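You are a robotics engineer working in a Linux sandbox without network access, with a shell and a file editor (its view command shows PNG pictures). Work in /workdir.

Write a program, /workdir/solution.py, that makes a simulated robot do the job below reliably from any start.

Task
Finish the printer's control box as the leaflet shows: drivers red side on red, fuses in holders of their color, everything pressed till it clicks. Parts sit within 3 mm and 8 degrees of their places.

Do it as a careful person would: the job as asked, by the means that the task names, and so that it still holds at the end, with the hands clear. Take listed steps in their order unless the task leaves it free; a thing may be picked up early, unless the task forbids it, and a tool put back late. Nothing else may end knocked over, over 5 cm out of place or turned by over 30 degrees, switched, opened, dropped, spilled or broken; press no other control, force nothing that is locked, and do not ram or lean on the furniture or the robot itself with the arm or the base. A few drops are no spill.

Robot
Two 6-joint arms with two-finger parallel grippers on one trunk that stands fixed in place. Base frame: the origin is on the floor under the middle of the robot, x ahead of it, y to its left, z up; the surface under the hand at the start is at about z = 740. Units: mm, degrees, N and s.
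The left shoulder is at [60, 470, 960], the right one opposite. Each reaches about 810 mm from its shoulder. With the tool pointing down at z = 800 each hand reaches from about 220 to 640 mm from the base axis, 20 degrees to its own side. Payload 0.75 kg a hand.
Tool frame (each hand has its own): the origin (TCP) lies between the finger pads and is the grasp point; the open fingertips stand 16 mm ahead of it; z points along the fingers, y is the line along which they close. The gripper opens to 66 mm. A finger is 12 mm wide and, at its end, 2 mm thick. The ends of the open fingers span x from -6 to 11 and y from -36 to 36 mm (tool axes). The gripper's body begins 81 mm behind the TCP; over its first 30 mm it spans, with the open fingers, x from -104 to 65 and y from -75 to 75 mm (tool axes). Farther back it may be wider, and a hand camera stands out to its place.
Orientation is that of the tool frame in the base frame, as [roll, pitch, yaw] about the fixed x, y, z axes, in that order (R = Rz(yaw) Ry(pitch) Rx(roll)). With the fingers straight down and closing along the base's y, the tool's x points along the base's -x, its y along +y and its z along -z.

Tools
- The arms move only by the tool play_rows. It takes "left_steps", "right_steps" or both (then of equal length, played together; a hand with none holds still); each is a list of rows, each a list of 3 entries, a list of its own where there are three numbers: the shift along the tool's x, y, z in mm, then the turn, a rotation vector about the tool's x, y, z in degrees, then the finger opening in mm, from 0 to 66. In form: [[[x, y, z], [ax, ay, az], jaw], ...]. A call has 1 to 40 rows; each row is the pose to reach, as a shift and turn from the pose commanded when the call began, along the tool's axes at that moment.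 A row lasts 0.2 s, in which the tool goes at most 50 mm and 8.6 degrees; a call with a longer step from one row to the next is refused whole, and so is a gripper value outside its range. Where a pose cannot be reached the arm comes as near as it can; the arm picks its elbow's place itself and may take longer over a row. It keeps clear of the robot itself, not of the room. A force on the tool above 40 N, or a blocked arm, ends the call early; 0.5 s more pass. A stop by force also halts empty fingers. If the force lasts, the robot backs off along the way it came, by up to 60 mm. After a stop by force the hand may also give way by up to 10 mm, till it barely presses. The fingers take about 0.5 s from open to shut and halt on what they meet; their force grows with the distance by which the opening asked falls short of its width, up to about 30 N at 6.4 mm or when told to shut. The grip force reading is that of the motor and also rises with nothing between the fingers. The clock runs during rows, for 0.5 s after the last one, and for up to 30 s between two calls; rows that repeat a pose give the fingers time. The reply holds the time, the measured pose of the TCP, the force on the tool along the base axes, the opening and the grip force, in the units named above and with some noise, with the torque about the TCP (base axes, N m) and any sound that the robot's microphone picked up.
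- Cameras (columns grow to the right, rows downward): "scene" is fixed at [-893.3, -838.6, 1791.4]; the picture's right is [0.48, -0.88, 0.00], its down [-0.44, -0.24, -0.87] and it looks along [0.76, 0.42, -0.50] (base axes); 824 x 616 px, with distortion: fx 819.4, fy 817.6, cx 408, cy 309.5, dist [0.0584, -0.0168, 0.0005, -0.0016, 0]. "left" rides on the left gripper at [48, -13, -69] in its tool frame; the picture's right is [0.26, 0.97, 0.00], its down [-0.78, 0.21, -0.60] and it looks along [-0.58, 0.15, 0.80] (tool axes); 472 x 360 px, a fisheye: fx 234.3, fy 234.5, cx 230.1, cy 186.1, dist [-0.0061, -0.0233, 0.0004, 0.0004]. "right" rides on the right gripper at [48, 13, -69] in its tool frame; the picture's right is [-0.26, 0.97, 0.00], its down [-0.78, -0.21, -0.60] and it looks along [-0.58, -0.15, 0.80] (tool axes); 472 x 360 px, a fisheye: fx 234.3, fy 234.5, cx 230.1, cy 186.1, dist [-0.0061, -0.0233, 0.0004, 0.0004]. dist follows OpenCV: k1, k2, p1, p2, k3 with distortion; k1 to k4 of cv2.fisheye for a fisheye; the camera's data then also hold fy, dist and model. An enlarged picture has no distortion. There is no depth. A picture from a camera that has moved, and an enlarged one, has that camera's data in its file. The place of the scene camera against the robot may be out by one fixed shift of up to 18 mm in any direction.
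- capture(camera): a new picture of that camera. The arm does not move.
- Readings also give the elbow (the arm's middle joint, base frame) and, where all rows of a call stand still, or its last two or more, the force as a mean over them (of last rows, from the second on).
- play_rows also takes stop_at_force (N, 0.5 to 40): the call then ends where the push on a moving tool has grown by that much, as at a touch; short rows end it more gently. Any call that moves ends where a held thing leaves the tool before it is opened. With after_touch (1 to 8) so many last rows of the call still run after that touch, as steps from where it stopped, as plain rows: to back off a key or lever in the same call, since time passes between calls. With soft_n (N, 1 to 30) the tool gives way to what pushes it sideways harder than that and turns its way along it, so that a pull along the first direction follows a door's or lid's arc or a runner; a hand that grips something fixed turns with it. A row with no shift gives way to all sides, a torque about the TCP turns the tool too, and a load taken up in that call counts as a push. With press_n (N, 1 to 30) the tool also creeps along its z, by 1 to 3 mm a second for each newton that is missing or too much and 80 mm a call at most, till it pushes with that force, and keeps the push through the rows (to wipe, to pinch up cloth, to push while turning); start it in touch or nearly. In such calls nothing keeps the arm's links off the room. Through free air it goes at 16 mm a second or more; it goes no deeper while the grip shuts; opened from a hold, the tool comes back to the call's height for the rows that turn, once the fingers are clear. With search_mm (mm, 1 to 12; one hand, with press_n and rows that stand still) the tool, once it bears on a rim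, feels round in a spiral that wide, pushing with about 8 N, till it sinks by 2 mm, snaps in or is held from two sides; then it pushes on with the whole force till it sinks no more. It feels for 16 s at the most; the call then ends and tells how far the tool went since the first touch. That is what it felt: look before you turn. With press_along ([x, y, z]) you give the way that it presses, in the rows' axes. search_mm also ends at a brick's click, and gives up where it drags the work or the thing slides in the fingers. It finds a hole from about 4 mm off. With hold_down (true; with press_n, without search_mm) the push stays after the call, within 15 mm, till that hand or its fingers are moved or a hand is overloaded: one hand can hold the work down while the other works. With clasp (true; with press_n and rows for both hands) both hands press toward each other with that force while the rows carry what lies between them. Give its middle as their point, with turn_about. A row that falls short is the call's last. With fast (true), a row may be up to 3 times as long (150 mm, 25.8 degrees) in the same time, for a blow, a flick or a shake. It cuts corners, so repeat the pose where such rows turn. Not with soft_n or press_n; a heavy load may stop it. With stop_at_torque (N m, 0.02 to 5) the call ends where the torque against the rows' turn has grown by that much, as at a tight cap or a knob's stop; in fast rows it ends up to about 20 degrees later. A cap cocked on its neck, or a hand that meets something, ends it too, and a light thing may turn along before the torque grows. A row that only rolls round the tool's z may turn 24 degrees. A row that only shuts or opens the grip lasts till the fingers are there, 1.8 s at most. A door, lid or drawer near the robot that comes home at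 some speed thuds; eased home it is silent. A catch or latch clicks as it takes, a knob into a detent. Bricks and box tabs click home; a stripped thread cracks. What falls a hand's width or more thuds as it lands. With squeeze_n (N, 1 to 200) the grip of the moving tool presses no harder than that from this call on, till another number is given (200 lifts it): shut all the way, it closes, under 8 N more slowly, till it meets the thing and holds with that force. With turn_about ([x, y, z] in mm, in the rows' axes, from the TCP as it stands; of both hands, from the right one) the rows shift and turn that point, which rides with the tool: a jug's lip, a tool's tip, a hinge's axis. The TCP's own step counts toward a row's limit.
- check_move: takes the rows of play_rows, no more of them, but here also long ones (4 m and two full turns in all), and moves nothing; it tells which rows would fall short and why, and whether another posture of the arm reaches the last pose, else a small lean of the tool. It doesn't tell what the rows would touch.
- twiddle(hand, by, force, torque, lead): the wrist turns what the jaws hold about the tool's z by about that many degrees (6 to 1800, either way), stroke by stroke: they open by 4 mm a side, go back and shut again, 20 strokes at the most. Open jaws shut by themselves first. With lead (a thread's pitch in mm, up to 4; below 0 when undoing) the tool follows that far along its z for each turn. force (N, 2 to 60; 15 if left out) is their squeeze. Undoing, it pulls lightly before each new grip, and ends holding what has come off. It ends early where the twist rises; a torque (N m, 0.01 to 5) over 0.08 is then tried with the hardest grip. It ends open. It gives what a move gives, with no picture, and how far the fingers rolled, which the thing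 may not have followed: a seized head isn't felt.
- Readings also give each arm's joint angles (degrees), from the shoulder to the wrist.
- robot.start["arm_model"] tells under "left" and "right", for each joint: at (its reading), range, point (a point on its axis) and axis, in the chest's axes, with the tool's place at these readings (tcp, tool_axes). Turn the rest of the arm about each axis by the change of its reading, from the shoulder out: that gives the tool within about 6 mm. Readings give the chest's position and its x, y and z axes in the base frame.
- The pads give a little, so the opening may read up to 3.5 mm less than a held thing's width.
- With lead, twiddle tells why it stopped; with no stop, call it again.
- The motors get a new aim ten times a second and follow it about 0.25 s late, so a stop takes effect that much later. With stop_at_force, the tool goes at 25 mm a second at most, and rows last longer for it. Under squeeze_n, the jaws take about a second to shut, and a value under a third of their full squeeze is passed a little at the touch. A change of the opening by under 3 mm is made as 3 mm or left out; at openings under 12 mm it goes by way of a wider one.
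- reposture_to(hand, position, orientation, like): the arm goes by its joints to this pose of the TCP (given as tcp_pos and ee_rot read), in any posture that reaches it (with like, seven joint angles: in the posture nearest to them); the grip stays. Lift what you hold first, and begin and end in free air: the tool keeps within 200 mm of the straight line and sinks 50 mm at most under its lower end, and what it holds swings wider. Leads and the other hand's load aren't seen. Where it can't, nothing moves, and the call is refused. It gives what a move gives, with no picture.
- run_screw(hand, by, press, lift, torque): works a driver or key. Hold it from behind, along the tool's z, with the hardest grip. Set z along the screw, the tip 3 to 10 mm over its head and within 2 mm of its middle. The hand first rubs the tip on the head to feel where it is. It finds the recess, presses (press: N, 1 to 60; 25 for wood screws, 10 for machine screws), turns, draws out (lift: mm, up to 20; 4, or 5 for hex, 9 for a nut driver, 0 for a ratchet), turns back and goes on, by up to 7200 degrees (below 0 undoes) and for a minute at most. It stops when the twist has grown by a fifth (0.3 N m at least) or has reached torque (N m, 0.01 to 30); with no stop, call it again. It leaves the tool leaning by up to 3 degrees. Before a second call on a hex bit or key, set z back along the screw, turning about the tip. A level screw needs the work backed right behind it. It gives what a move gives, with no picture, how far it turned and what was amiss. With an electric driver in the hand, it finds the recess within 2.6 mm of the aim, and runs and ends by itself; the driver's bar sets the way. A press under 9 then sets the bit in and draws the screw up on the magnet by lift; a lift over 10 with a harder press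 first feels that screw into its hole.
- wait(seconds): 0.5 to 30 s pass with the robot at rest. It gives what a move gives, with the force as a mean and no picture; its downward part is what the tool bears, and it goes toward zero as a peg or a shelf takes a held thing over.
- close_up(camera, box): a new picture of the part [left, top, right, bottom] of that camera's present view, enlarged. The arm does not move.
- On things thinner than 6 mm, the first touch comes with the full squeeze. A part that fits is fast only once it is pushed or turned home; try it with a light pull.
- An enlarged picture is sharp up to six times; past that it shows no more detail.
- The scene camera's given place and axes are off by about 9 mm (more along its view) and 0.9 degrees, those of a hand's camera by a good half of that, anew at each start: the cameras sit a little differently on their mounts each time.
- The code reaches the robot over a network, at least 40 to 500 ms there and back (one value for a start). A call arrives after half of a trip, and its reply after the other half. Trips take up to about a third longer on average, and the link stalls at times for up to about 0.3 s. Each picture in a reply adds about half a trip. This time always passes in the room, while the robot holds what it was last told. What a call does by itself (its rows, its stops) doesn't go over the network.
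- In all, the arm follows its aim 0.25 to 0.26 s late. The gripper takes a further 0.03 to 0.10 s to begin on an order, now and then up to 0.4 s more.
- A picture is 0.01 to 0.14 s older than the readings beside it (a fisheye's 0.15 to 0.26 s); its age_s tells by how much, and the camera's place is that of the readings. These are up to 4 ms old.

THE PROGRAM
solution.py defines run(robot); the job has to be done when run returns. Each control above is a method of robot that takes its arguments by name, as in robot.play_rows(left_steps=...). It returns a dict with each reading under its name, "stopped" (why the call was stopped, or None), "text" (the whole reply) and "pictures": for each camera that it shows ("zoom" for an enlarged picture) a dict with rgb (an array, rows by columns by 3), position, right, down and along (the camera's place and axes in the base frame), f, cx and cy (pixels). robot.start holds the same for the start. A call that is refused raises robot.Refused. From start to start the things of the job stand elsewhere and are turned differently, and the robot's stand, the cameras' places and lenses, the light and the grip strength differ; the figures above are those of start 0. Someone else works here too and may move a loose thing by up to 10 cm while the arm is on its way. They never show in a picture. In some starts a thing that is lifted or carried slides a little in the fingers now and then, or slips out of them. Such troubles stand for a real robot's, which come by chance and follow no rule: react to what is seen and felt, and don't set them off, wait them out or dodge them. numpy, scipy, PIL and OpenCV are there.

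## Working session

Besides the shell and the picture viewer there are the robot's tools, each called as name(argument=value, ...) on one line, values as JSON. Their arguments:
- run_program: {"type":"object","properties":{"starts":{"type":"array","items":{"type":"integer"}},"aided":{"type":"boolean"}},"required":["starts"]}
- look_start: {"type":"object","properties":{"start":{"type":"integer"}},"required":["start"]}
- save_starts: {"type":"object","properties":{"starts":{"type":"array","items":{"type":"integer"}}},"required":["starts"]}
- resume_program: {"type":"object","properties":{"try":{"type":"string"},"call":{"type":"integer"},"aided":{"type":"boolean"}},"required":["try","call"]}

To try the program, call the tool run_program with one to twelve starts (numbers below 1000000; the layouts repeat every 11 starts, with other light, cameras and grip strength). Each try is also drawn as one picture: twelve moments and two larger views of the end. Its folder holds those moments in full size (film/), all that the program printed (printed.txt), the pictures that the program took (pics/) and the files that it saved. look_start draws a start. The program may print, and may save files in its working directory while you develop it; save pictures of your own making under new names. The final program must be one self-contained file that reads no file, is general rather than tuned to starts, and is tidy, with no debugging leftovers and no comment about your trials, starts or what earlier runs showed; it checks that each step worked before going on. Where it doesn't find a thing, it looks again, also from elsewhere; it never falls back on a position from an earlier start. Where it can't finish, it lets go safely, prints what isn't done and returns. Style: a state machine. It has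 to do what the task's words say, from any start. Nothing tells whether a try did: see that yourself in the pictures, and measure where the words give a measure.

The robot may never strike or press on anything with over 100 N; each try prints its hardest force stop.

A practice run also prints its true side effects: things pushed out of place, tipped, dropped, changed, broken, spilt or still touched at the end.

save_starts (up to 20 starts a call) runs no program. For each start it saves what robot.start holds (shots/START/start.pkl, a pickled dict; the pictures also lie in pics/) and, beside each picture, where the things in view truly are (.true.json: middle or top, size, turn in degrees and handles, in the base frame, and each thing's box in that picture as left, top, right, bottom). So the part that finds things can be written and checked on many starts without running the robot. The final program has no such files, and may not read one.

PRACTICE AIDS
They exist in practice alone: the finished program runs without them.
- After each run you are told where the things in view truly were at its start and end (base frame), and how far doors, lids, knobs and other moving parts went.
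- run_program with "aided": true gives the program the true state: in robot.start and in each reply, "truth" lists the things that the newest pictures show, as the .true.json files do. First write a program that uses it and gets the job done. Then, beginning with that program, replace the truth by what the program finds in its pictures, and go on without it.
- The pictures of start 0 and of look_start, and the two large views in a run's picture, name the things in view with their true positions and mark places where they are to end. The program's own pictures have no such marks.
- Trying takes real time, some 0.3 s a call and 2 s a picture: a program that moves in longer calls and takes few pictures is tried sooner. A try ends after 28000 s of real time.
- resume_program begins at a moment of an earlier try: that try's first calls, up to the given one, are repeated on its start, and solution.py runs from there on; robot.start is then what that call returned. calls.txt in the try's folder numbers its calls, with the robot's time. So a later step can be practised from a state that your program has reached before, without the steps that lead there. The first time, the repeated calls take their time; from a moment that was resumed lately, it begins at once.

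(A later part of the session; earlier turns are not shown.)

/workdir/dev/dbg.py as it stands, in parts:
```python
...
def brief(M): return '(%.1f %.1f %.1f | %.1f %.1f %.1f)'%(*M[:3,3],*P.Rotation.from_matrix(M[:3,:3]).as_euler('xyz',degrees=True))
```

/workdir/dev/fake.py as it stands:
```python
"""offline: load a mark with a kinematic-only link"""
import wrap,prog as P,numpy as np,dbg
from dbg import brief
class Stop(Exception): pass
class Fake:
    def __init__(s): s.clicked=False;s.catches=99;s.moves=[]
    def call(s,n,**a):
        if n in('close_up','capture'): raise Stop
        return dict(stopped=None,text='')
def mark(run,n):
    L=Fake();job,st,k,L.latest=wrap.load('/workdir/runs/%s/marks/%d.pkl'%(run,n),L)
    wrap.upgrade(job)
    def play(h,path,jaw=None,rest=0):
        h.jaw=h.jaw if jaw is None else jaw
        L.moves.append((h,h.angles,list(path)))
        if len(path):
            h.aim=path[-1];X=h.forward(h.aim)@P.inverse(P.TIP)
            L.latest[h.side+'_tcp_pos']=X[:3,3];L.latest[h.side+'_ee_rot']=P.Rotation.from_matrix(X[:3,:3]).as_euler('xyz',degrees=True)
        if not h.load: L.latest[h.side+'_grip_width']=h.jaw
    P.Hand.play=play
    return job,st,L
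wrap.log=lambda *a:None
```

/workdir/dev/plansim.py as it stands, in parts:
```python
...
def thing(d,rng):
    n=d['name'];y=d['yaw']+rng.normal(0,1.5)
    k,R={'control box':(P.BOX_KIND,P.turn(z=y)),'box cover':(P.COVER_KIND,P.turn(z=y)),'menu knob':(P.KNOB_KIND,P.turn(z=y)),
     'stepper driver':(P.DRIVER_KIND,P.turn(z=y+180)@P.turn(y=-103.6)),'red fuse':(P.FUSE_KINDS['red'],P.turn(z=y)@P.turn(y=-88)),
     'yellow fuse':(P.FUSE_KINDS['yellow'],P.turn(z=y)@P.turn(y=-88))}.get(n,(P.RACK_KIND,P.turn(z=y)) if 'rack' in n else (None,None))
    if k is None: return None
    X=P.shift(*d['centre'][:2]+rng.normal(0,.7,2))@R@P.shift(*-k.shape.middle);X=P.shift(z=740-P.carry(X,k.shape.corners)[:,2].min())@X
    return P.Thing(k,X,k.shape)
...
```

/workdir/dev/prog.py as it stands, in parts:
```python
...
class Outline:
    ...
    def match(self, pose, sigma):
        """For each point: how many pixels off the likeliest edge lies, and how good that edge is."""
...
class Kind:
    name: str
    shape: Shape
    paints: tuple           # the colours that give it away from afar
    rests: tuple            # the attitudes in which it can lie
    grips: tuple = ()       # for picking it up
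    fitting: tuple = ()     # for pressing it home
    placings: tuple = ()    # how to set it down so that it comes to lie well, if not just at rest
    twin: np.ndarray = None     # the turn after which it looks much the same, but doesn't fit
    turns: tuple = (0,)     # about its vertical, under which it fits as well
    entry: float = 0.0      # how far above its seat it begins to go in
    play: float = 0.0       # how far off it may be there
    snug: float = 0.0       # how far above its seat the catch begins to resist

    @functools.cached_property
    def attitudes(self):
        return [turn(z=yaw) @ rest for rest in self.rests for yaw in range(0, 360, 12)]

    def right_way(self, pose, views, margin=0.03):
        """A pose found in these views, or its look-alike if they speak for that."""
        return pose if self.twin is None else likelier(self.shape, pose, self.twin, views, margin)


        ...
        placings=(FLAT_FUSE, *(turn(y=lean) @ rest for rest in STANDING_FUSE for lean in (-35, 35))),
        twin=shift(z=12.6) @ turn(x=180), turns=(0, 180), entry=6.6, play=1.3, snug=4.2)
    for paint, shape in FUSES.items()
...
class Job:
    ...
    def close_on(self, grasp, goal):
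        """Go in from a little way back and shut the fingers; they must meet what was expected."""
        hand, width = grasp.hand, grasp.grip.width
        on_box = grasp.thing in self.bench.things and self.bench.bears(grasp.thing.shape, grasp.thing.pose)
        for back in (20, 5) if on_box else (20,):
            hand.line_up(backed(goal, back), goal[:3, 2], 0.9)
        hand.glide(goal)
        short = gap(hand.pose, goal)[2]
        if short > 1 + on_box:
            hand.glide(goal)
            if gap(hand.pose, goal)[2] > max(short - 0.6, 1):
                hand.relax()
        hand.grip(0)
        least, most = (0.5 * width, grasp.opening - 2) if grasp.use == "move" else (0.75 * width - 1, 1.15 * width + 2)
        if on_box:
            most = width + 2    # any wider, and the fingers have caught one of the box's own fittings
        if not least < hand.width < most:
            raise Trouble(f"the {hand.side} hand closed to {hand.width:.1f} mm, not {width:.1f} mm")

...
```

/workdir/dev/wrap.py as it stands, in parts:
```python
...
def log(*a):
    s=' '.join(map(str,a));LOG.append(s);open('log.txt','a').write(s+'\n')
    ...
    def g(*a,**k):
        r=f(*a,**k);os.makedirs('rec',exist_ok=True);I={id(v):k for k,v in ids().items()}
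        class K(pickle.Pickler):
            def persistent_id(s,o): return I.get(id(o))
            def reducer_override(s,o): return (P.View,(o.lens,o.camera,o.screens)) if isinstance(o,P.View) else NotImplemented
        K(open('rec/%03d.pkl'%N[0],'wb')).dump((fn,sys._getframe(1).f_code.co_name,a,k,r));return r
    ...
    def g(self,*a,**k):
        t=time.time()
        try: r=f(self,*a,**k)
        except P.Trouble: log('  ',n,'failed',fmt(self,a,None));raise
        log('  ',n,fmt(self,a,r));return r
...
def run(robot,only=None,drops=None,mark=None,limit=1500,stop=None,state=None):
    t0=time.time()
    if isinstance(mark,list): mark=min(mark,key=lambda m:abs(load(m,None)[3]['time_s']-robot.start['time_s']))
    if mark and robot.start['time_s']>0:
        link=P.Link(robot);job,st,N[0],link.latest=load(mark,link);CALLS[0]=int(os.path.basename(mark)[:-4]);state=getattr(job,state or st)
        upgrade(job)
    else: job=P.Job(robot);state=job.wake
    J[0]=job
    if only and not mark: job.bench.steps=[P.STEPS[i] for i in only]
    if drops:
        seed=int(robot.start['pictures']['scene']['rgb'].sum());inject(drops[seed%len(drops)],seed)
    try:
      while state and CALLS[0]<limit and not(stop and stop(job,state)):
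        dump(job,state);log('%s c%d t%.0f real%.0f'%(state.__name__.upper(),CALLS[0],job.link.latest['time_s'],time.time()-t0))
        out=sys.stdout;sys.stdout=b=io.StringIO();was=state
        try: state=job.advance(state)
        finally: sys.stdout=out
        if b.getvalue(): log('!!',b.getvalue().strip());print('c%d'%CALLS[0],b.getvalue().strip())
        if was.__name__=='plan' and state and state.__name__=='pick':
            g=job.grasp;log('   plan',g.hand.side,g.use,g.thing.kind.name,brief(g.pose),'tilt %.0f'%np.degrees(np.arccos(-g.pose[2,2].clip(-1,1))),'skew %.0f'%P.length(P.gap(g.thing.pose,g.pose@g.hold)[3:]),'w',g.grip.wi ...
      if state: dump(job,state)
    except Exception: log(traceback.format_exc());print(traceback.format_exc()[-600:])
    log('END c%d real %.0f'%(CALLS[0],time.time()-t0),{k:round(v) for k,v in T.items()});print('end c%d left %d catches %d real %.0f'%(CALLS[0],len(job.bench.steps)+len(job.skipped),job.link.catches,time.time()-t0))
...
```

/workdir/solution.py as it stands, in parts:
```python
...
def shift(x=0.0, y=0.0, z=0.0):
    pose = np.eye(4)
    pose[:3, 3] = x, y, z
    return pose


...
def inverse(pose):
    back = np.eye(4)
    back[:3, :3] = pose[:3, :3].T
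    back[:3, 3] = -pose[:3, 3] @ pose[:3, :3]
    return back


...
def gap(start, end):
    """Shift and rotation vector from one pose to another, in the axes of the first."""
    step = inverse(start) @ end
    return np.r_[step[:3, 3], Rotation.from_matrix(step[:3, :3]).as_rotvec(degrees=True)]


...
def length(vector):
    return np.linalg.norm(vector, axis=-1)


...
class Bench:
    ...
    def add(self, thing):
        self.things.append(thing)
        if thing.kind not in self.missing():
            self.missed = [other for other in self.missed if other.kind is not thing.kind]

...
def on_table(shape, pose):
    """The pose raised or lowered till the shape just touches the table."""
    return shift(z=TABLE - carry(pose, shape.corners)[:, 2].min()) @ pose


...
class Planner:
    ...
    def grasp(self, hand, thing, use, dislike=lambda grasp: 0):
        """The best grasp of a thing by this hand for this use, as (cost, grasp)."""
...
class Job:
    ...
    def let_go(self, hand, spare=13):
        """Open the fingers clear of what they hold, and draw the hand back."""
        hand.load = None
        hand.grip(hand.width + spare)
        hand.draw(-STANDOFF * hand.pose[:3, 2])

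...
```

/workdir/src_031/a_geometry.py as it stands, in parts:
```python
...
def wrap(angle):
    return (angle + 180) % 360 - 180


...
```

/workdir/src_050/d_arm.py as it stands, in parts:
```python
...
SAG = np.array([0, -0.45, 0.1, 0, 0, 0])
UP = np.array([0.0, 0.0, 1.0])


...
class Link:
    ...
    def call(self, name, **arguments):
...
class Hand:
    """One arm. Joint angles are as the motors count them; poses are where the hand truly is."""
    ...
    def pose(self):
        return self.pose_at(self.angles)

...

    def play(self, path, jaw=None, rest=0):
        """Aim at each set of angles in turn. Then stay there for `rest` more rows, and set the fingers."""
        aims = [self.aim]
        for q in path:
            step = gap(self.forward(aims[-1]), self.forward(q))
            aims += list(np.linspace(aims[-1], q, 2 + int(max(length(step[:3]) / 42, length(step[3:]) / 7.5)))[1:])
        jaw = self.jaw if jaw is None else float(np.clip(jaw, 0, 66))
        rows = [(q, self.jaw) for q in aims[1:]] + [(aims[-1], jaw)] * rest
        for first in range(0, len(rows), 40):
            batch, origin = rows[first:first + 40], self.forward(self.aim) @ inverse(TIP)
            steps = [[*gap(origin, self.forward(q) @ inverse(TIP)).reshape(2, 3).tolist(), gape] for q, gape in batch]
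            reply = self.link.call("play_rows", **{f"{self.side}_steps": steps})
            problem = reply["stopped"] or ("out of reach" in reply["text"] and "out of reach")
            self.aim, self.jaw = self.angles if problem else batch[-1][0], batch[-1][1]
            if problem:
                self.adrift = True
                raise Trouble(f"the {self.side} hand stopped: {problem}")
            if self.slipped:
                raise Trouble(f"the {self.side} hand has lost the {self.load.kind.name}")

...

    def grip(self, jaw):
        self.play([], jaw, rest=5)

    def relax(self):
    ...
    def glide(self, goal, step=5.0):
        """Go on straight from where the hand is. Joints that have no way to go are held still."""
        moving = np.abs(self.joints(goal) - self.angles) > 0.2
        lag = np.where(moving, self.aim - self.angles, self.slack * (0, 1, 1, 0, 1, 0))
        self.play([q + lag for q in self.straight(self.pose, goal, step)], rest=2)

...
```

```bash
cd /workdir; python3 - <<'E'
p='src/d_arm.py';s=open(p).read()
old="    def play(self, path, jaw=None, rest=0):"
assert old in s; s=s.replace(old,"    def play(self, path, jaw=None, rest=0, **options):")
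old='''reply = self.link.call("play_rows", **{f"{self.side}_steps": steps})'''
assert old in s; s=s.replace(old,'''reply = self.link.call("play_rows", **{f"{self.side}_steps": steps}, **options)''')
old='''    def grip(self, jaw):
        self.play([], jaw, rest=5)
'''
new='''    def grip(self, jaw, squeeze=FULL_SQUEEZE):
        self.play([], jaw, rest=5, squeeze_n=squeeze)
'''
assert old in s; s=s.replace(old,new)
old="UP = np.array([0.0, 0.0, 1.0])\n"
s=s.replace(old,"LIGHT_SQUEEZE, FULL_SQUEEZE = 9, 200\n"+old)
open(p,'w').write(s)
p='dev/fake.py';s=open(p).read()
s=s.replace("def play(h,path,jaw=None,rest=0):","def play(h,path,jaw=None,rest=0,**o):");open(p,'w').write(s)
E
cat > dev/exp.py <<'E'
"""dev experiment: skewed fuse picks, full against light squeeze"""
import wrap,prog as P,numpy as np
from wrap import log,CALLS
from dbg import brief
def run(robot,picks=14,limit=270):
    seed=int(robot.start['pictures']['scene']['rgb'].sum());rng=np.random.default_rng(seed)
    V={};G=P.Hand.grip;H=P.Planner.holds;n=[0];LAST={}
    tr=wrap.truth
    def truth(r):
        for d in r.get('truth') or (): LAST[d['name']]=np.array(d['centre'])
    wrap.truth=truth
    P.Hand.grip=lambda h,jaw,squeeze=200:G(h,jaw,V.get('sq',200) if jaw==0 else 200)
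    def holds(p,t,use):
        for o in H(p,t,use):
            if abs(o[4])==V['skew'] and o[1].width==18.4 and -o[2][2,2]<np.cos(np.radians(V['tilt']-1)): yield o
    P.Planner.holds=holds
    def plan(j):
        if n[0]>=picks: return None
        fuses=[t for t in j.bench.things if 'fuse' in t.kind.name]
        if not fuses: j.clue=j.clue if j.clue is not None else np.array([500,100,743.]);return j.search
        j.planner.unrest=.6;j.troubles=0
        for _ in range(12):
            V.update(skew=int(rng.choice([12,12,18,24])),tilt=int(rng.choice([8,24,32,40])))
            t=fuses[rng.integers(len(fuses))];h=min(j.hands,key=lambda h:P.length(t.middle-h.shoulder))
            j.grasp=j.planner.grasp(h,t,'move')[1]
            if j.grasp: V['sq']=[200,9][(n[0]+seed)%2];return j.pick
        return None
    C=P.Job.close_on
    def close_on(j,g,goal):
        n[0]+=1;name=g.thing.kind.name;before=LAST.get(name);ok=True
        try: C(j,g,goal)
        except P.Trouble: ok=False;raise
        finally:
            w=g.hand.width
            if not ok:
                LAST.pop(name,None);j.link.call('capture',camera='scene')
            after=LAST.get(name)
            log('EXP sq %d skew %d tilt %.0f dist %.0f ok %d w %.1f z %.1f moved %s'%(V['sq'],V['skew'],np.degrees(np.arccos(-goal[2,2])),P.length((goal[:3,3]-g.hand.shoulder)[:2]),ok,w,P.gap(goal,g.hand.pose)[2],'-' if ok else '?' if after is None or before is None else '%.0f'%P.length(after-before)))
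    def set_down(j):
        h=j.holder;t=h.load;goal=P.on_table(t.shape,h.pose@h.hold)@P.inverse(h.hold)
        log('EXP2 held',V['sq'],V['skew'],brief(h.hold),'w %.1f'%h.width)
        h.glide(P.shift(z=-1)@goal,4);t.pose=h.pose@h.hold;j.bench.add(t);j.let_go(h);return j.plan
    plan.__name__='plan';P.Job.plan=plan;P.Job.close_on=close_on;P.Job.set_down=set_down;P.Job.make_room=lambda j:j.choose
    P.Job.look_out=lambda *a:None
    wrap.run(robot,only=[4,5],limit=limit,stop=None)
E
./build.sh; sed -i "s/        if was.__name__=='plan' and state and state.__name__=='pick':/        if was.__name__=='plan' and state and state.__name__=='pick' and job.grasp:/" dev/wrap.py
printf "import sys; sys.path.insert(0,'/workdir/dev')\nimport exp\ndef run(robot): exp.run(robot)\n" > solution.py; (cd dev; python3 -c "import exp")
```

```text
(no output)
```

run_program(starts=[38,49,60,71,55,88,121,45,51,103,109,122], aided=true)

```text
start 38: the program ran to its end; ended at 108 s after 44 calls; force stops 0; side effects: none; picture: runs/051_start38/film.png
truly, at the start (base frame, mm): control box middle [477.0, 75.0, 784.0], turned -99.0 degrees; stepper driver middle [628.0, 420.0, 747.0], turned 148.0 degrees; stepper driver middle [588.0, 377.0, 747.0], turned 83.0 degrees; stepper driver middle [388.0, 380.0, 747.0], turned -20.0 degrees; stepper driver middle [612.0, 127.0, 747.0], turned 103.0 degrees; red fuse middle [631.0, 56.0, 743.0], turned 109.0 degrees; yellow fuse middle [617.0, 258.0, 743.0], turned -94.0 degrees; box cover middle [525.0, -169.0, 768.0], turned -77.0 degrees; menu knob middle [280.0, -40.0, 749.0], turned -115.0 degrees; fuse rack middle [647.0, 305.0, 746.0], turned -90.0 degrees
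truly, at the end (base frame, mm): control box middle [477.0, 75.0, 784.0], turned -99.0 degrees; stepper driver middle [628.0, 420.0, 747.0], turned 148.0 degrees; stepper driver middle [588.0, 377.0, 747.0], turned 83.0 degrees; stepper driver middle [388.0, 380.0, 747.0], turned -20.0 degrees; stepper driver middle [612.0, 127.0, 747.0], turned 103.0 degrees; red fuse middle [631.0, 56.0, 743.0], turned 109.0 degrees; yellow fuse middle [617.0, 258.0, 743.0], turned -94.0 degrees; box cover middle [525.0, -169.0, 768.0], turned -77.0 degrees; menu knob middle [280.0, -40.0, 749.0], turned -115.0 degrees; leaflet middle [824.0, 55.0, 873.0], turned -92.0 degrees; fuse rack middle [647.0, 305.0, 746.0], turned -90.0 degrees
end c44 left 2 catches 0 real 156

start 49: the program ran to its end; ended at 102 s after 44 calls; force stops 0; side effects: none; picture: runs/051_start49/film.png
truly, at the start (base frame, mm): control box middle [477.0, 75.0, 784.0], turned -99.0 degrees; stepper driver middle [628.0, 420.0, 747.0], turned 148.0 degrees; stepper driver middle [587.0, 378.0, 747.0], turned 83.0 degrees; stepper driver middle [388.0, 380.0, 747.0], turned -20.0 degrees; stepper driver middle [612.0, 127.0, 747.0], turned 103.0 degrees; red fuse middle [631.0, 56.0, 743.0], turned 109.0 degrees; yellow fuse middle [616.0, 258.0, 743.0], turned -94.0 degrees; box cover middle [525.0, -168.0, 768.0], turned -77.0 degrees; menu knob middle [280.0, -39.0, 749.0], turned -115.0 degrees
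truly, at the end (base frame, mm): control box middle [477.0, 75.0, 784.0], turned -99.0 degrees; stepper driver middle [628.0, 420.0, 747.0], turned 148.0 degrees; stepper driver middle [587.0, 378.0, 747.0], turned 83.0 degrees; stepper driver middle [388.0, 380.0, 747.0], turned -20.0 degrees; stepper driver middle [612.0, 127.0, 747.0], turned 103.0 degrees; red fuse middle [631.0, 56.0, 743.0], turned 109.0 degrees; yellow fuse middle [616.0, 258.0, 743.0], turned -94.0 degrees; box cover middle [525.0, -168.0, 768.0], turned -77.0 degrees; menu knob middle [280.0, -39.0, 749.0], turned -115.0 degrees; leaflet middle [824.0, 55.0, 873.0], turned -92.0 degrees; fuse rack middle [647.0, 305.0, 746.0], turned -90.0 degrees
end c44 left 2 catches 0 real 151

start 60: the program ran to its end; ended at 114 s after 44 calls; force stops 0; side effects: none; picture: runs/051_start60/film.png
truly, at the start (base frame, mm): control box middle [477.0, 75.0, 784.0], turned -99.0 degrees; stepper driver middle [628.0, 420.0, 747.0], turned 148.0 degrees; stepper driver middle [588.0, 377.0, 747.0], turned 83.0 degrees; stepper driver middle [388.0, 380.0, 747.0], turned -20.0 degrees; stepper driver middle [612.0, 127.0, 747.0], turned 103.0 degrees; red fuse middle [631.0, 56.0, 743.0], turned 109.0 degrees; yellow fuse middle [617.0, 258.0, 743.0], turned -94.0 degrees; box cover middle [525.0, -169.0, 768.0], turned -77.0 degrees; menu knob middle [280.0, -40.0, 749.0], turned -115.0 degrees
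truly, at the end (base frame, mm): control box middle [477.0, 75.0, 784.0], turned -99.0 degrees; stepper driver middle [628.0, 420.0, 747.0], turned 148.0 degrees; stepper driver middle [588.0, 377.0, 747.0], turned 83.0 degrees; stepper driver middle [388.0, 380.0, 747.0], turned -20.0 degrees; stepper driver middle [612.0, 127.0, 747.0], turned 103.0 degrees; red fuse middle [631.0, 56.0, 743.0], turned 109.0 degrees; yellow fuse middle [617.0, 258.0, 743.0], turned -94.0 degrees; box cover middle [525.0, -169.0, 768.0], turned -77.0 degrees; menu knob middle [280.0, -40.0, 749.0], turned -115.0 degrees; leaflet middle [824.0, 55.0, 873.0], turned -92.0 degrees; fuse rack middle [647.0, 305.0, 746.0], turned -90.0 degrees
end c44 left 2 catches 0 real 159

start 71: the program ran to its end; ended at 104 s after 44 calls; force stops 0; side effects: none; picture: runs/051_start71/film.png
truly, at the start (base frame, mm): control box middle [477.0, 75.0, 784.0], turned -99.0 degrees; stepper driver middle [628.0, 420.0, 747.0], turned 148.0 degrees; stepper driver middle [587.0, 378.0, 747.0], turned 83.0 degrees; stepper driver middle [388.0, 380.0, 747.0], turned -20.0 degrees; stepper driver middle [612.0, 127.0, 747.0], turned 103.0 degrees; red fuse middle [631.0, 56.0, 743.0], turned 109.0 degrees; yellow fuse middle [616.0, 258.0, 743.0], turned -94.0 degrees; box cover middle [525.0, -168.0, 768.0], turned -77.0 degrees; menu knob middle [280.0, -39.0, 749.0], turned -115.0 degrees; fuse rack middle [647.0, 305.0, 746.0], turned -90.0 degrees
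truly, at the end (base frame, mm): control box middle [477.0, 75.0, 784.0], turned -99.0 degrees; stepper driver middle [628.0, 420.0, 747.0], turned 148.0 degrees; stepper driver middle [587.0, 378.0, 747.0], turned 83.0 degrees; stepper driver middle [388.0, 380.0, 747.0], turned -20.0 degrees; stepper driver middle [612.0, 127.0, 747.0], turned 103.0 degrees; red fuse middle [631.0, 56.0, 743.0], turned 109.0 degrees; yellow fuse middle [616.0, 258.0, 743.0], turned -94.0 degrees; box cover middle [525.0, -168.0, 768.0], turned -77.0 degrees; menu knob middle [280.0, -39.0, 749.0], turned -115.0 degrees; leaflet middle [824.0, 55.0, 873.0], turned -92.0 degrees; fuse rack middle [647.0, 305.0, 746.0], turned -90.0 degrees
end c44 left 2 catches 0 real 152

start 55: the program ran to its end; ended at 547 s after 228 calls; force stops 0; side effects: none; picture: runs/051_start55/film.png
truly, at the start (base frame, mm): control box middle [620.0, -102.0, 784.0], turned 90.0 degrees; stepper driver middle [300.0, 68.0, 747.0], turned -118.0 degrees; stepper driver middle [480.0, 91.0, 747.0], turned 145.0 degrees; stepper driver middle [496.0, -108.0, 747.0], turned 156.0 degrees; stepper driver middle [422.0, -118.0, 747.0], turned -45.0 degrees; red fuse middle [593.0, 170.0, 743.0], turned -141.0 degrees; yellow fuse middle [495.0, 133.0, 743.0], turned -180.0 degrees; box cover middle [550.0, -367.0, 768.0], turned 28.0 degrees; menu knob middle [428.0, -229.0, 749.0], turned -43.0 degrees; fuse rack middle [647.0, 105.0, 746.0], turned -90.0 degrees
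truly, at the end (base frame, mm): control box middle [620.0, -102.0, 784.0], turned 90.0 degrees; stepper driver middle [300.0, 68.0, 747.0], turned -118.0 degrees; stepper driver middle [480.0, 91.0, 747.0], turned 145.0 degrees; stepper driver middle [496.0, -108.0, 747.0], turned 156.0 degrees; stepper driver middle [422.0, -118.0, 747.0], turned -45.0 degrees; red fuse middle [536.0, 183.0, 743.0], turned 176.0 degrees; yellow fuse middle [472.0, 150.0, 743.0], turned -131.0 degrees; box cover middle [550.0, -367.0, 768.0], turned 28.0 degrees; menu knob middle [428.0, -229.0, 749.0], turned -43.0 degrees; fuse rack middle [647.0, 105.0, 746.0], turned -90.0 degrees; leaflet middle [851.0, 13.0, 873.0], turned -92.0 degrees
c130 pick: the left hand closed to 0.0 mm, not 18.4 mm
c212 pick: the red fuse is not where it was
end c228 left 2 catches 0 real 626

start 88: the program ran to its end; ended at 576 s after 236 calls; force stops 0; side effects: none; picture: runs/051_start88/film.png
truly, at the start (base frame, mm): control box middle [620.0, -102.0, 784.0], turned 90.0 degrees; stepper driver middle [300.0, 68.0, 747.0], turned -118.0 degrees; stepper driver middle [480.0, 91.0, 747.0], turned 145.0 degrees; stepper driver middle [496.0, -108.0, 747.0], turned 156.0 degrees; stepper driver middle [422.0, -118.0, 747.0], turned -45.0 degrees; red fuse middle [593.0, 170.0, 743.0], turned -141.0 degrees; yellow fuse middle [495.0, 133.0, 743.0], turned -180.0 degrees; box cover middle [550.0, -367.0, 768.0], turned 28.0 degrees; menu knob middle [428.0, -229.0, 749.0], turned -43.0 degrees
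truly, at the end (base frame, mm): control box middle [620.0, -102.0, 784.0], turned 90.0 degrees; stepper driver middle [300.0, 68.0, 747.0], turned -118.0 degrees; stepper driver middle [491.0, 83.0, 747.0], turned 145.0 degrees; stepper driver middle [496.0, -108.0, 747.0], turned 156.0 degrees; stepper driver middle [422.0, -118.0, 747.0], turned -45.0 degrees; red fuse middle [557.0, 173.0, 743.0], turned 119.0 degrees; yellow fuse middle [432.0, 140.0, 743.0], turned -148.0 degrees; box cover middle [550.0, -367.0, 768.0], turned 28.0 degrees; menu knob middle [428.0, -229.0, 749.0], turned -43.0 degrees; fuse rack middle [647.0, 105.0, 746.0], turned -90.0 degrees
c122 pick: the yellow fuse is not where it was
c153 pick: the yellow fuse is not where it was
c168 pick: the left hand closed to 0.0 mm, not 18.4 mm
c234 pick: the left hand closed to 0.0 mm, not 18.4 mm
end c236 left 2 catches 0 real 681

start 121: the program ran to its end; ended at 506 s after 238 calls; force stops 0; side effects: none; picture: runs/051_start121/film.png
truly, at the start (base frame, mm): control box middle [620.0, -102.0, 784.0], turned 90.0 degrees; stepper driver middle [300.0, 68.0, 747.0], turned -118.0 degrees; stepper driver middle [480.0, 91.0, 747.0], turned 145.0 degrees; stepper driver middle [496.0, -108.0, 747.0], turned 156.0 degrees; stepper driver middle [422.0, -118.0, 747.0], turned -45.0 degrees; red fuse middle [593.0, 170.0, 743.0], turned -141.0 degrees; yellow fuse middle [495.0, 133.0, 743.0], turned -180.0 degrees; box cover middle [550.0, -367.0, 768.0], turned 28.0 degrees; menu knob middle [428.0, -229.0, 749.0], turned -43.0 degrees
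truly, at the end (base frame, mm): control box middle [620.0, -102.0, 784.0], turned 90.0 degrees; stepper driver middle [300.0, 68.0, 747.0], turned -118.0 degrees; stepper driver middle [480.0, 91.0, 747.0], turned 145.0 degrees; stepper driver middle [496.0, -108.0, 747.0], turned 156.0 degrees; stepper driver middle [422.0, -118.0, 747.0], turned -45.0 degrees; red fuse middle [523.0, 167.0, 743.0], turned -138.0 degrees; yellow fuse middle [474.0, 151.0, 743.0], turned -137.0 degrees; box cover middle [550.0, -367.0, 768.0], turned 28.0 degrees; menu knob middle [428.0, -229.0, 749.0], turned -43.0 degrees; fuse rack middle [647.0, 105.0, 746.0], turned -90.0 degrees; leaflet middle [851.0, 13.0, 873.0], turned -92.0 degrees
c72 pick: the left hand closed to 0.0 mm, not 18.4 mm
c101 pick: the red fuse is not where it was
c107 pick: the yellow fuse is not where it was
c148 pick: the yellow fuse is not where it was
c166 pick: the red fuse is not where it was
end c238 left 2 catches 0 real 643

start 45: the program ran to its end; ended at 546 s after 234 calls; force stops 0; side effects: none; picture: runs/051_start45/film.png
truly, at the start (base frame, mm): control box middle [394.0, -30.0, 784.0], turned 90.0 degrees; stepper driver middle [464.0, 196.0, 747.0], turned -76.0 degrees; stepper driver middle [473.0, 131.0, 747.0], turned 112.0 degrees; stepper driver middle [674.0, 122.0, 747.0], turned 80.0 degrees; stepper driver middle [533.0, -23.0, 747.0], turned -67.0 degrees; red fuse middle [533.0, -72.0, 743.0], turned -3.0 degrees; yellow fuse middle [295.0, 82.0, 743.0], turned -165.0 degrees; box cover middle [557.0, -237.0, 768.0], turned -174.0 degrees; menu knob middle [536.0, 97.0, 749.0], turned 33.0 degrees; fuse rack middle [647.0, 205.0,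 746.0], turned -90.0 degrees
truly, at the end (base frame, mm): control box middle [394.0, -30.0, 784.0], turned 90.0 degrees; stepper driver middle [464.0, 196.0, 747.0], turned -76.0 degrees; stepper driver middle [473.0, 131.0, 747.0], turned 112.0 degrees; stepper driver middle [674.0, 122.0, 747.0], turned 80.0 degrees; stepper driver middle [533.0, -23.0, 747.0], turned -67.0 degrees; red fuse middle [537.0, -71.0, 743.0], turned 36.0 degrees; yellow fuse middle [211.0, 126.0, 743.0], turned 169.0 degrees; box cover middle [557.0, -237.0, 768.0], turned -174.0 degrees; menu knob middle [536.0, 97.0, 749.0], turned 33.0 degrees; fuse rack middle [647.0, 205.0, 746.0], turned -90.0 degrees
c57 pick: the yellow fuse can't be gripped as it lies
c206 pick: the red fuse can't be gripped as it lies
end c234 left 2 catches 0 real 662

start 51: the program ran to its end; ended at 503 s after 236 calls; force stops 0; side effects: none; picture: runs/051_start51/film.png
truly, at the start (base frame, mm): control box middle [596.0, 125.0, 784.0], turned 160.0 degrees; stepper driver middle [524.0, -7.0, 747.0], turned -109.0 degrees; stepper driver middle [401.0, 171.0, 747.0], turned -122.0 degrees; stepper driver middle [524.0, 338.0, 747.0], turned 165.0 degrees; stepper driver middle [627.0, 328.0, 747.0], turned -164.0 degrees; red fuse middle [670.0, 422.0, 743.0], turned 114.0 degrees; yellow fuse middle [564.0, 290.0, 743.0], turned -96.0 degrees; box cover middle [599.0, -141.0, 768.0], turned 4.0 degrees; menu knob middle [472.0, -71.0, 749.0], turned 0.0 degrees
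truly, at the end (base frame, mm): control box middle [596.0, 125.0, 784.0], turned 160.0 degrees; stepper driver middle [401.0, 171.0, 747.0], turned -122.0 degrees; stepper driver middle [524.0, 338.0, 747.0], turned 165.0 degrees; stepper driver middle [627.0, 328.0, 747.0], turned -164.0 degrees; red fuse middle [633.0, 436.0, 743.0], turned 149.0 degrees; yellow fuse middle [522.0, 283.0, 743.0], turned -99.0 degrees; box cover middle [599.0, -141.0, 768.0], turned 4.0 degrees; menu knob middle [472.0, -71.0, 749.0], turned 0.0 degrees; fuse rack middle [697.0, 305.0, 746.0], turned -90.0 degrees; leaflet middle [890.0, 193.0, 873.0], turned -91.0 degrees; stepper motor middle [934.0, 678.0, 768.0], turned -89.0 degrees
c206 pick: the red fuse is not where it was
end c236 left 2 catches 0 real 613

start 103: the program ran to its end; ended at 569 s after 296 calls; force stops 0; side effects: none; picture: runs/051_start103/film.png
truly, at the start (base frame, mm): control box middle [555.0, -6.0, 784.0], turned -7.0 degrees; stepper driver middle [585.0, 391.0, 747.0], turned 8.0 degrees; stepper driver middle [470.0, 272.0, 747.0], turned 56.0 degrees; stepper driver middle [392.0, 126.0, 747.0], turned -59.0 degrees; stepper driver middle [453.0, 120.0, 747.0], turned 126.0 degrees; red fuse middle [492.0, 318.0, 743.0], turned -119.0 degrees; yellow fuse middle [581.0, 220.0, 743.0], turned 45.0 degrees; box cover middle [553.0, -211.0, 768.0], turned -102.0 degrees; menu knob middle [408.0, -92.0, 749.0], turned 123.0 degrees
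truly, at the end (base frame, mm): control box middle [555.0, -6.0, 784.0], turned -7.0 degrees; stepper driver middle [585.0, 391.0, 747.0], turned 8.0 degrees; stepper driver middle [470.0, 272.0, 747.0], turned 56.0 degrees; stepper driver middle [392.0, 126.0, 747.0], turned -59.0 degrees; stepper driver middle [453.0, 120.0, 747.0], turned 126.0 degrees; red fuse middle [280.0, 727.0, 743.0], turned -5.0 degrees; yellow fuse middle [580.0, 212.0, 743.0], turned 18.0 degrees; box cover middle [553.0, -211.0, 768.0], turned -102.0 degrees; menu knob middle [408.0, -92.0, 749.0], turned 123.0 degrees
c92 pick: the left hand closed to 0.0 mm, not 18.4 mm
c96 pick: the red fuse is not where it was
c163 Not found: red fuse.
c229 Not found: red fuse.
c296 Not found: red fuse.
end c296 left 2 catches 0 real 771

start 109: the program ran to its end; ended at 520 s after 253 calls; force stops 0; side effects: none; picture: runs/051_start109/film.png
truly, at the start (base frame, mm): control box middle [631.0, -68.0, 784.0], turned 17.0 degrees; stepper driver middle [329.0, -42.0, 747.0], turned -98.0 degrees; stepper driver middle [325.0, -95.0, 747.0], turned -15.0 degrees; stepper driver middle [483.0, 88.0, 747.0], turned 104.0 degrees; stepper driver middle [533.0, 131.0, 747.0], turned 84.0 degrees; red fuse middle [510.0, 172.0, 743.0], turned -149.0 degrees; yellow fuse middle [419.0, 162.0, 743.0], turned -81.0 degrees; box cover middle [540.0, -425.0, 768.0], turned -154.0 degrees; menu knob middle [496.0, -257.0, 749.0], turned -147.0 degrees; fuse rack middle [647.0, 105.0, 746.0], turned -90.0 degrees
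truly, at the end (base frame, mm): control box middle [631.0, -68.0, 784.0], turned 17.0 degrees; stepper driver middle [329.0, -42.0, 747.0], turned -98.0 degrees; stepper driver middle [325.0, -95.0, 747.0], turned -15.0 degrees; stepper driver middle [483.0, 88.0, 747.0], turned 104.0 degrees; stepper driver middle [533.0, 131.0, 747.0], turned 84.0 degrees; red fuse middle [451.0, 197.0, 743.0], turned -155.0 degrees; yellow fuse middle [310.0, 369.0, 743.0], turned 136.0 degrees; box cover middle [540.0, -425.0, 768.0], turned -154.0 degrees; menu knob middle [496.0, -257.0, 749.0], turned -147.0 degrees; fuse rack middle [647.0, 105.0, 746.0], turned -90.0 degrees
c51 pick: the left hand closed to 0.0 mm, not 18.4 mm
c96 pick: the yellow fuse is not where it was
end c253 left 2 catches 0 real 652

start 122: the program ran to its end; ended at 625 s after 252 calls; force stops 0; side effects: none; picture: runs/051_start122/film.png
truly, at the start (base frame, mm): control box middle [394.0, -30.0, 784.0], turned 90.0 degrees; stepper driver middle [464.0, 196.0, 747.0], turned -76.0 degrees; stepper driver middle [473.0, 131.0, 747.0], turned 112.0 degrees; stepper driver middle [674.0, 122.0, 747.0], turned 80.0 degrees; stepper driver middle [533.0, -23.0, 747.0], turned -67.0 degrees; red fuse middle [533.0, -72.0, 743.0], turned -3.0 degrees; yellow fuse middle [295.0, 82.0, 743.0], turned -165.0 degrees; box cover middle [557.0, -237.0, 768.0], turned -174.0 degrees; menu knob middle [536.0, 97.0, 749.0], turned 33.0 degrees; fuse rack middle [647.0, 205.0, 746.0], turned -90.0 degrees
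truly, at the end (base frame, mm): control box middle [394.0, -30.0, 784.0], turned 90.0 degrees; stepper driver middle [464.0, 196.0, 747.0], turned -76.0 degrees; stepper driver middle [473.0, 131.0, 747.0], turned 112.0 degrees; stepper driver middle [674.0, 122.0, 747.0], turned 80.0 degrees; stepper driver middle [533.0, -23.0, 747.0], turned -67.0 degrees; red fuse middle [512.0, -62.0, 743.0], turned 70.0 degrees; yellow fuse middle [255.0, 118.0, 743.0], turned -150.0 degrees; box cover middle [557.0, -237.0, 768.0], turned -174.0 degrees; menu knob middle [536.0, 97.0, 749.0], turned 33.0 degrees; fuse rack middle [647.0, 205.0, 746.0], turned -90.0 degrees
c70 pick: the yellow fuse can't be gripped as it lies
c75 pick: the red fuse can't be gripped as it lies
c92 pick: the red fuse can't be gripped as it lies
c108 pick: the red fuse can't be gripped as it lies
c153 pick: the red fuse can't be gripped as it lies
end c252 left 2 catches 0 real 774
```

```bash
cd /workdir/runs; python3 - <<'E'
import glob,re,collections,numpy as np
c=collections.defaultdict(lambda:[0,0,[]]);H=collections.defaultdict(list)
for f in sorted(glob.glob('051*/log.txt')):
    for l in open(f):
        m=re.match(r'EXP sq (\d+) skew (\d+) tilt (\d+) dist (\d+) ok (\d) w ([\d.]+) z ([-\d.]+) moved (\S+)',l)
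        if m:
            k=(int(m[1]),int(m[2]));c[k][0]+=1;c[k][1]+=m[5]=='0';c[k][2].append(float(m[6]))
            if m[5]=='0': print(f[:12],l.strip())
        m=re.match(r'EXP2 held (\d+) (\d+) \((.*?)\|(.*?)\) w ([\d.]+)',l)
        if m: H[int(m[1]),int(m[2])].append(np.array(m[3].split(),float))
for k in sorted(c): print(k,'n',c[k][0],'fail',c[k][1],sorted(c[k][2]),'hold z',np.round(np.percentile(np.array(H[k])[:,2],[0,50,100]),1))
E
```

```text
051_start103 EXP sq 200 skew 18 tilt 8 dist 440 ok 0 w 0.0 z -1.6 moved 448
051_start109 EXP sq 200 skew 24 tilt 8 dist 469 ok 0 w 0.0 z -3.2 moved 225
051_start121 EXP sq 200 skew 12 tilt 32 dist 548 ok 0 w 0.0 z 0.1 moved 25
051_start55/ EXP sq 200 skew 24 tilt 24 dist 544 ok 0 w 0.0 z -2.8 moved 9
051_start88/ EXP sq 9 skew 18 tilt 24 dist 613 ok 0 w 0.0 z -0.7 moved 22
051_start88/ EXP sq 200 skew 24 tilt 40 dist 490 ok 0 w 0.0 z -1.6 moved 23
(9, 12) n 30 fail 0 [17.8, 17.8, 17.8, 17.9, 17.9, 18.0, 18.0, 18.0, 18.0, 18.0, 18.2, 18.2, 18.2, 18.4, 18.5, 18.6, 18.7, 18.7, 18.7, 18.7, 18.7, 18.8, 18.8, 18.8, 18.8, 18.8, 18.8, 18.8, 18.8, 18.8] hold z [-9.  -0.   5.7]
(9, 18) n 8 fail 1 [0.0, 16.3, 17.8, 17.8, 18.5, 18.7, 20.8, 20.9] hold z [-2.3  0.4  5.9]
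(9, 24) n 13 fail 0 [17.6, 17.8, 18.0, 18.7, 18.8, 18.8, 21.2, 21.2, 21.4, 21.4, 21.5, 21.5, 21.5] hold z [-2.9  1.3  8.1]
(200, 12) n 27 fail 1 [0.0, 17.2, 17.2, 17.2, 17.3, 17.3, 17.3, 17.3, 17.3, 17.4, 17.4, 17.5, 17.5, 17.8, 17.8, 18.0, 18.0, 18.1, 18.1, 18.2, 18.2, 18.2, 18.2, 18.2, 18.2, 18.2, 18.3] hold z [-4.9 -0.6  5.4]
(200, 18) n 14 fail 1 [0.0, 13.6, 17.1, 17.2, 17.2, 17.3, 17.8, 18.0, 18.2, 18.2, 18.2, 20.0, 20.0, 20.2] hold z [-3.6 -0.8  5.7]
(200, 24) n 10 fail 3 [0.0, 0.0, 0.0, 13.6, 17.2, 20.3, 20.8, 20.8, 20.9, 20.9] hold z [-1.6 -1.1  4.2]
```

```bash
cd /workdir/runs; python3 - <<'E'
import glob,re
for f in sorted(glob.glob('051*/log.txt')):
    last={};cur=None
    for l in open(f):
        m=re.match(r'\s+plan \w+ move (\w+) fuse',l)
        if m: cur=m[1]
        if l.startswith('EXP'): last[cur]=(last.get(cur,'') if l.startswith('EXP2') else '')+l.strip()[4:]+' | '
        m=re.match(r'!! pick: the (\w+) fuse is not where',l)
        if m: print(f[:12],m[1],last.get(m[1]))
E
grep -h -A1 "EXP sq 9" 051_start51/log.txt | head -8; grep -c . 051_start51/calls.txt; sed -n 50,75p 051_start51/calls.txt | tr '\n' ';'
```

```text
051_start103 red sq 200 skew 18 tilt 8 dist 440 ok 0 w 0.0 z -1.6 moved 448 | 
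051_start109 yellow sq 200 skew 24 tilt 8 dist 469 ok 0 w 0.0 z -3.2 moved 225 | 
051_start121 red sq 200 skew 18 tilt 32 dist 621 ok 1 w 20.0 z -1.8 moved - |  held 200 18 (7.2 -0.3 -2.0 | 5.4 64.9 -177.9) w 18.2 | 
051_start121 yellow sq 200 skew 12 tilt 32 dist 548 ok 0 w 0.0 z 0.1 moved 25 | 
051_start121 yellow sq 9 skew 12 tilt 24 dist 563 ok 1 w 18.8 z -0.6 moved - |  held 9 12 (4.0 0.6 -0.1 | 2.3 60.4 -178.6) w 18.8 | 
051_start121 red sq 200 skew 12 tilt 40 dist 602 ok 1 w 17.2 z -0.6 moved - |  held 200 12 (5.7 0.3 -3.7 | 0.0 45.5 178.8) w 17.2 | 
051_start51/ red sq 200 skew 12 tilt 24 dist 591 ok 1 w 18.2 z -1.1 moved - |  held 200 12 (6.0 -0.1 -1.6 | 3.9 65.1 -178.4) w 18.2 | 
051_start55/ red sq 200 skew 12 tilt 40 dist 593 ok 1 w 17.4 z 0.1 moved - |  held 200 12 (8.7 0.0 -3.3 | -0.1 50.3 -179.6) w 17.4 | 
051_start88/ yellow sq 200 skew 12 tilt 24 dist 538 ok 1 w 17.3 z -1.4 moved - |  held 200 12 (2.8 0.3 -0.8 | -1.8 66.2 177.2) w 17.3 | 
051_start88/ yellow sq 200 skew 12 tilt 24 dist 522 ok 1 w 17.3 z -2.4 moved - |  held 200 12 (3.2 0.4 -0.6 | 1.0 65.9 -179.1) w 17.3 | 
EXP sq 9 skew 12 tilt 40 dist 602 ok 1 w 18.2 z 0.3 moved -
   #24 c79 measure_hold FUSEr 0.43 (649.0 424.9 762.7 | 80.9 -89.0 59.4)
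--
EXP sq 9 skew 12 tilt 32 dist 529 ok 1 w 18.0 z -1.0 moved -
   #30 c103 measure_hold FUSEy 0.42 (549.0 291.2 766.1 | -27.4 -85.5 -48.4)
--
EXP sq 9 skew 12 tilt 24 dist 526 ok 1 w 18.0 z -0.6 moved -
   #35 c129 measure_hold FUSEy 0.48 (548.9 288.6 765.3 | -18.3 -86.2 -43.7)
236
50 100.8 s capture;51 104.2 s play_rows;52 104.3 s capture;53 107.0 s play_rows;54 107.1 s capture;55 107.4 s close_up;56 115.4 s play_rows;57 115.5 s close_up;58 118.9 s play_rows;59 121.7 s play_rows;60 124.5 s play_rows;61 127.3 s play_rows;62 129.1 s play_rows;63 130.2 s play_rows;64 131.4 s play_rows;65 133.2 s play_rows;66 135.2 s play_rows;67 135.3 s close_up;68 137.8 s play_rows;69 139.6 s play_rows;70 141.8 s play_rows;71 144.3 s play_rows;72 144.4 s close_up;73 152.5 s play_rows;74 155.3 s play_rows;75 157.3 s play_rows;
```

```bash
cd /workdir; python3 - <<'E'
def sub(p,old,new):
    s=open(p).read();assert s.count(old)==1,(p,old);open(p,'w').write(s.replace(old,new))
sub('src/d_arm.py',"LIGHT_SQUEEZE, FULL_SQUEEZE = 9, 200\n","FULL_SQUEEZE = 200\n")
sub('src/e_bench.py','''    snug: float = 0.0       # how far above its seat the catch begins to resist
''','''    snug: float = 0.0       # how far above its seat the catch begins to resist
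    squeeze: float = FULL_SQUEEZE   # for picking it up; a flat part springs out of a hard grip
''')
sub('src/e_bench.py',"turns=(0, 180), entry=6.6, play=1.3, snug=4.2)","turns=(0, 180), entry=6.6, play=1.3, snug=4.2, squeeze=9)")
sub('src/g_job.py',"        hand.grip(0)\n",'''        hand.grip(0, FULL_SQUEEZE if grasp.use == "fit" else grasp.thing.kind.squeeze)\n''')
E
dev/mk.sh "limit=900"; cat solution.py; diff <(cat dev/prog.py) solution_050.py; cd dev;  (OMP_NUM_THREADS=1 timeout 550 python3 plansim.py "[0,1,2,3,4,5]" "[3,4]" 0.1 > /tmp/ps_a.txt 2>&1 &  OMP_NUM_THREADS=1 timeout 550 python3 plansim.py "[6,7,8,9,10]" "[3,4]" 0.1 > /tmp/ps_b.txt 2>&1; wait); cat /tmp/ps_a.txt /tmp/ps_b.txt | cut -c1-200
```

```text
import sys; sys.path.insert(0,'/workdir/dev')
import wrap
def run(robot): wrap.run(robot,limit=900)
610d609
< FULL_SQUEEZE = 200
775c774
<     def play(self, path, jaw=None, rest=0, **options):
---
>     def play(self, path, jaw=None, rest=0):
786c785
<             reply = self.link.call("play_rows", **{f"{self.side}_steps": steps}, **options)
---
>             reply = self.link.call("play_rows", **{f"{self.side}_steps": steps})
805,806c804,805
<     def grip(self, jaw, squeeze=FULL_SQUEEZE):
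<         self.play([], jaw, rest=5, squeeze_n=squeeze)
---
>     def grip(self, jaw):
>         self.play([], jaw, rest=5)
937d935
<     squeeze: float = FULL_SQUEEZE   # for picking it up; a flat part springs out of a hard grip
966c964
<         twin=shift(z=12.6) @ turn(x=180), turns=(0, 180), entry=6.6, play=1.3, snug=4.2, squeeze=9)
---
>         twin=shift(z=12.6) @ turn(x=180), turns=(0, 180), entry=6.6, play=1.3, snug=4.2)
1269,1270c1267
<         step = 12 if thing.shape.large else 6   # a small part that is gripped askew readily springs out
<         skews = {"pull": (-10, 0, 10), "pass": range(-18, 19, step), "move": range(-48, 49, step)}[use]
---
>         skews = {"pull": (-10, 0, 10), "pass": range(-36, 37, 12), "move": range(-48, 49, 12)}[use]
1279c1276
<             for way, tilt in itertools.product((line, -line), (*range(-48, 49, 8), -44, 44)):
---
>             for way, tilt in itertools.product((line, -line), range(-48, 49, 8)):
1288c1285
<                         yield cost + (skew / step) ** 2, grip, raised @ pose, raised @ square, skew
---
>                         yield cost + (skew / 12) ** 2, grip, raised @ pose, raised @ square, skew
1529c1526
<         hand.grip(0, FULL_SQUEEZE if grasp.use == "fit" else grasp.thing.kind.squeeze)
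---
>         hand.grip(0)
L0 s3 left 0 moves 3 t23 H[68 27 16 16] rmove:kno rmove:dri rmove:dri rpull:box
L0 s4 left 0 moves 3 t23 H[65 31 16 16] rmove:kno rmove:dri rmove:dri rpull:box
L1 s3 left 0 moves 6 t40 H[78 29 16 16] rpull:box lmove:dri rmove:red ~ lmove:kno lmove:kno ~ lmove:kno lmove:kno
L1 s4 left 0 moves 5 t21 H[80 26 16 16] rpull:box lmove:dri rmove:red ~ rmove:red lmove:kno ~ lmove:kno
L2 s3 left 0 moves 1 t17 H[73 24 16 16] rmove:dri rpull:box ~
L2 s4 left 0 moves 1 t18 H[67 25 16 16] rmove:dri rpull:box ~
L3 s3 left 0 moves 3 t24 H[73 21 16 16] rmove:dri rmove:kno rpull:box ~ rmove:red
L3 s4 left 0 moves 3 t25 H[61 21 16 16] rmove:dri rmove:kno rpull:box rmove:red
L4 s3 left 0 moves 3 t24 H[68 28 16 16] rmove:kno rmove:cov rpull:box ~ ~ ~ ~ rmove:kno
L4 s4 left 0 moves 3 t20 H[76 27 16 16] rmove:kno rmove:cov ~ rmove:cov rpull:box ~ ~
L5 s3 left 0 moves 2 t17 H[60 30 16 16] rmove:cov rpull:box lmove:yel
L5 s4 left 0 moves 3 t17 H[67 26 16 16] rmove:cov ~ rmove:cov rpull:box lmove:yel
L6 s3 left 0 moves 3 t30 H[89 22 16 16] lmove:red ~ lmove:red rmove:cov ~
L6 s4 left 0 moves 2 t14 H[86 25 16 16] ~ ~ lmove:red rmove:cov
L7 s3 left 0 moves 7 t25 H[64 23 16 16] lmove:dri lpull:box lmove:dri lmove:dri lmove:red lmove:yel rmove:cov rmove:kno
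L7 s4 left 0 moves 9 t28 H[59 27 16 16] lmove:dri lpull:box lmove:dri lmove:dri ~ lmove:dri lmove:red lmove:yel rmove:cov rmove:kno ~ rmove:kno ~
L8 s3 left 0 moves 3 t22 H[63 29 16 16] rmove:kno rmove:cov rpull:box ~ lmove:red
L8 s4 left 0 moves 3 t22 H[65 27 16 16] rmove:kno rmove:cov rpull:box lmove:red
L9 s3 left 0 moves 2 t18 H[75 28 16 16] rmove:cov rpull:box rmove:kno
L9 s4 left 0 moves 1 t15 H[77 25 16 16] rmove:kno rpull:box ~
L10 s3 left 0 moves 1 t16 H[65 32 16 16] rmove:kno rpull:box ~ ~ ~ ~
L10 s4 left 0 moves 1 t15 H[72 28 16 16] rmove:kno rpull:box ~ ~
```

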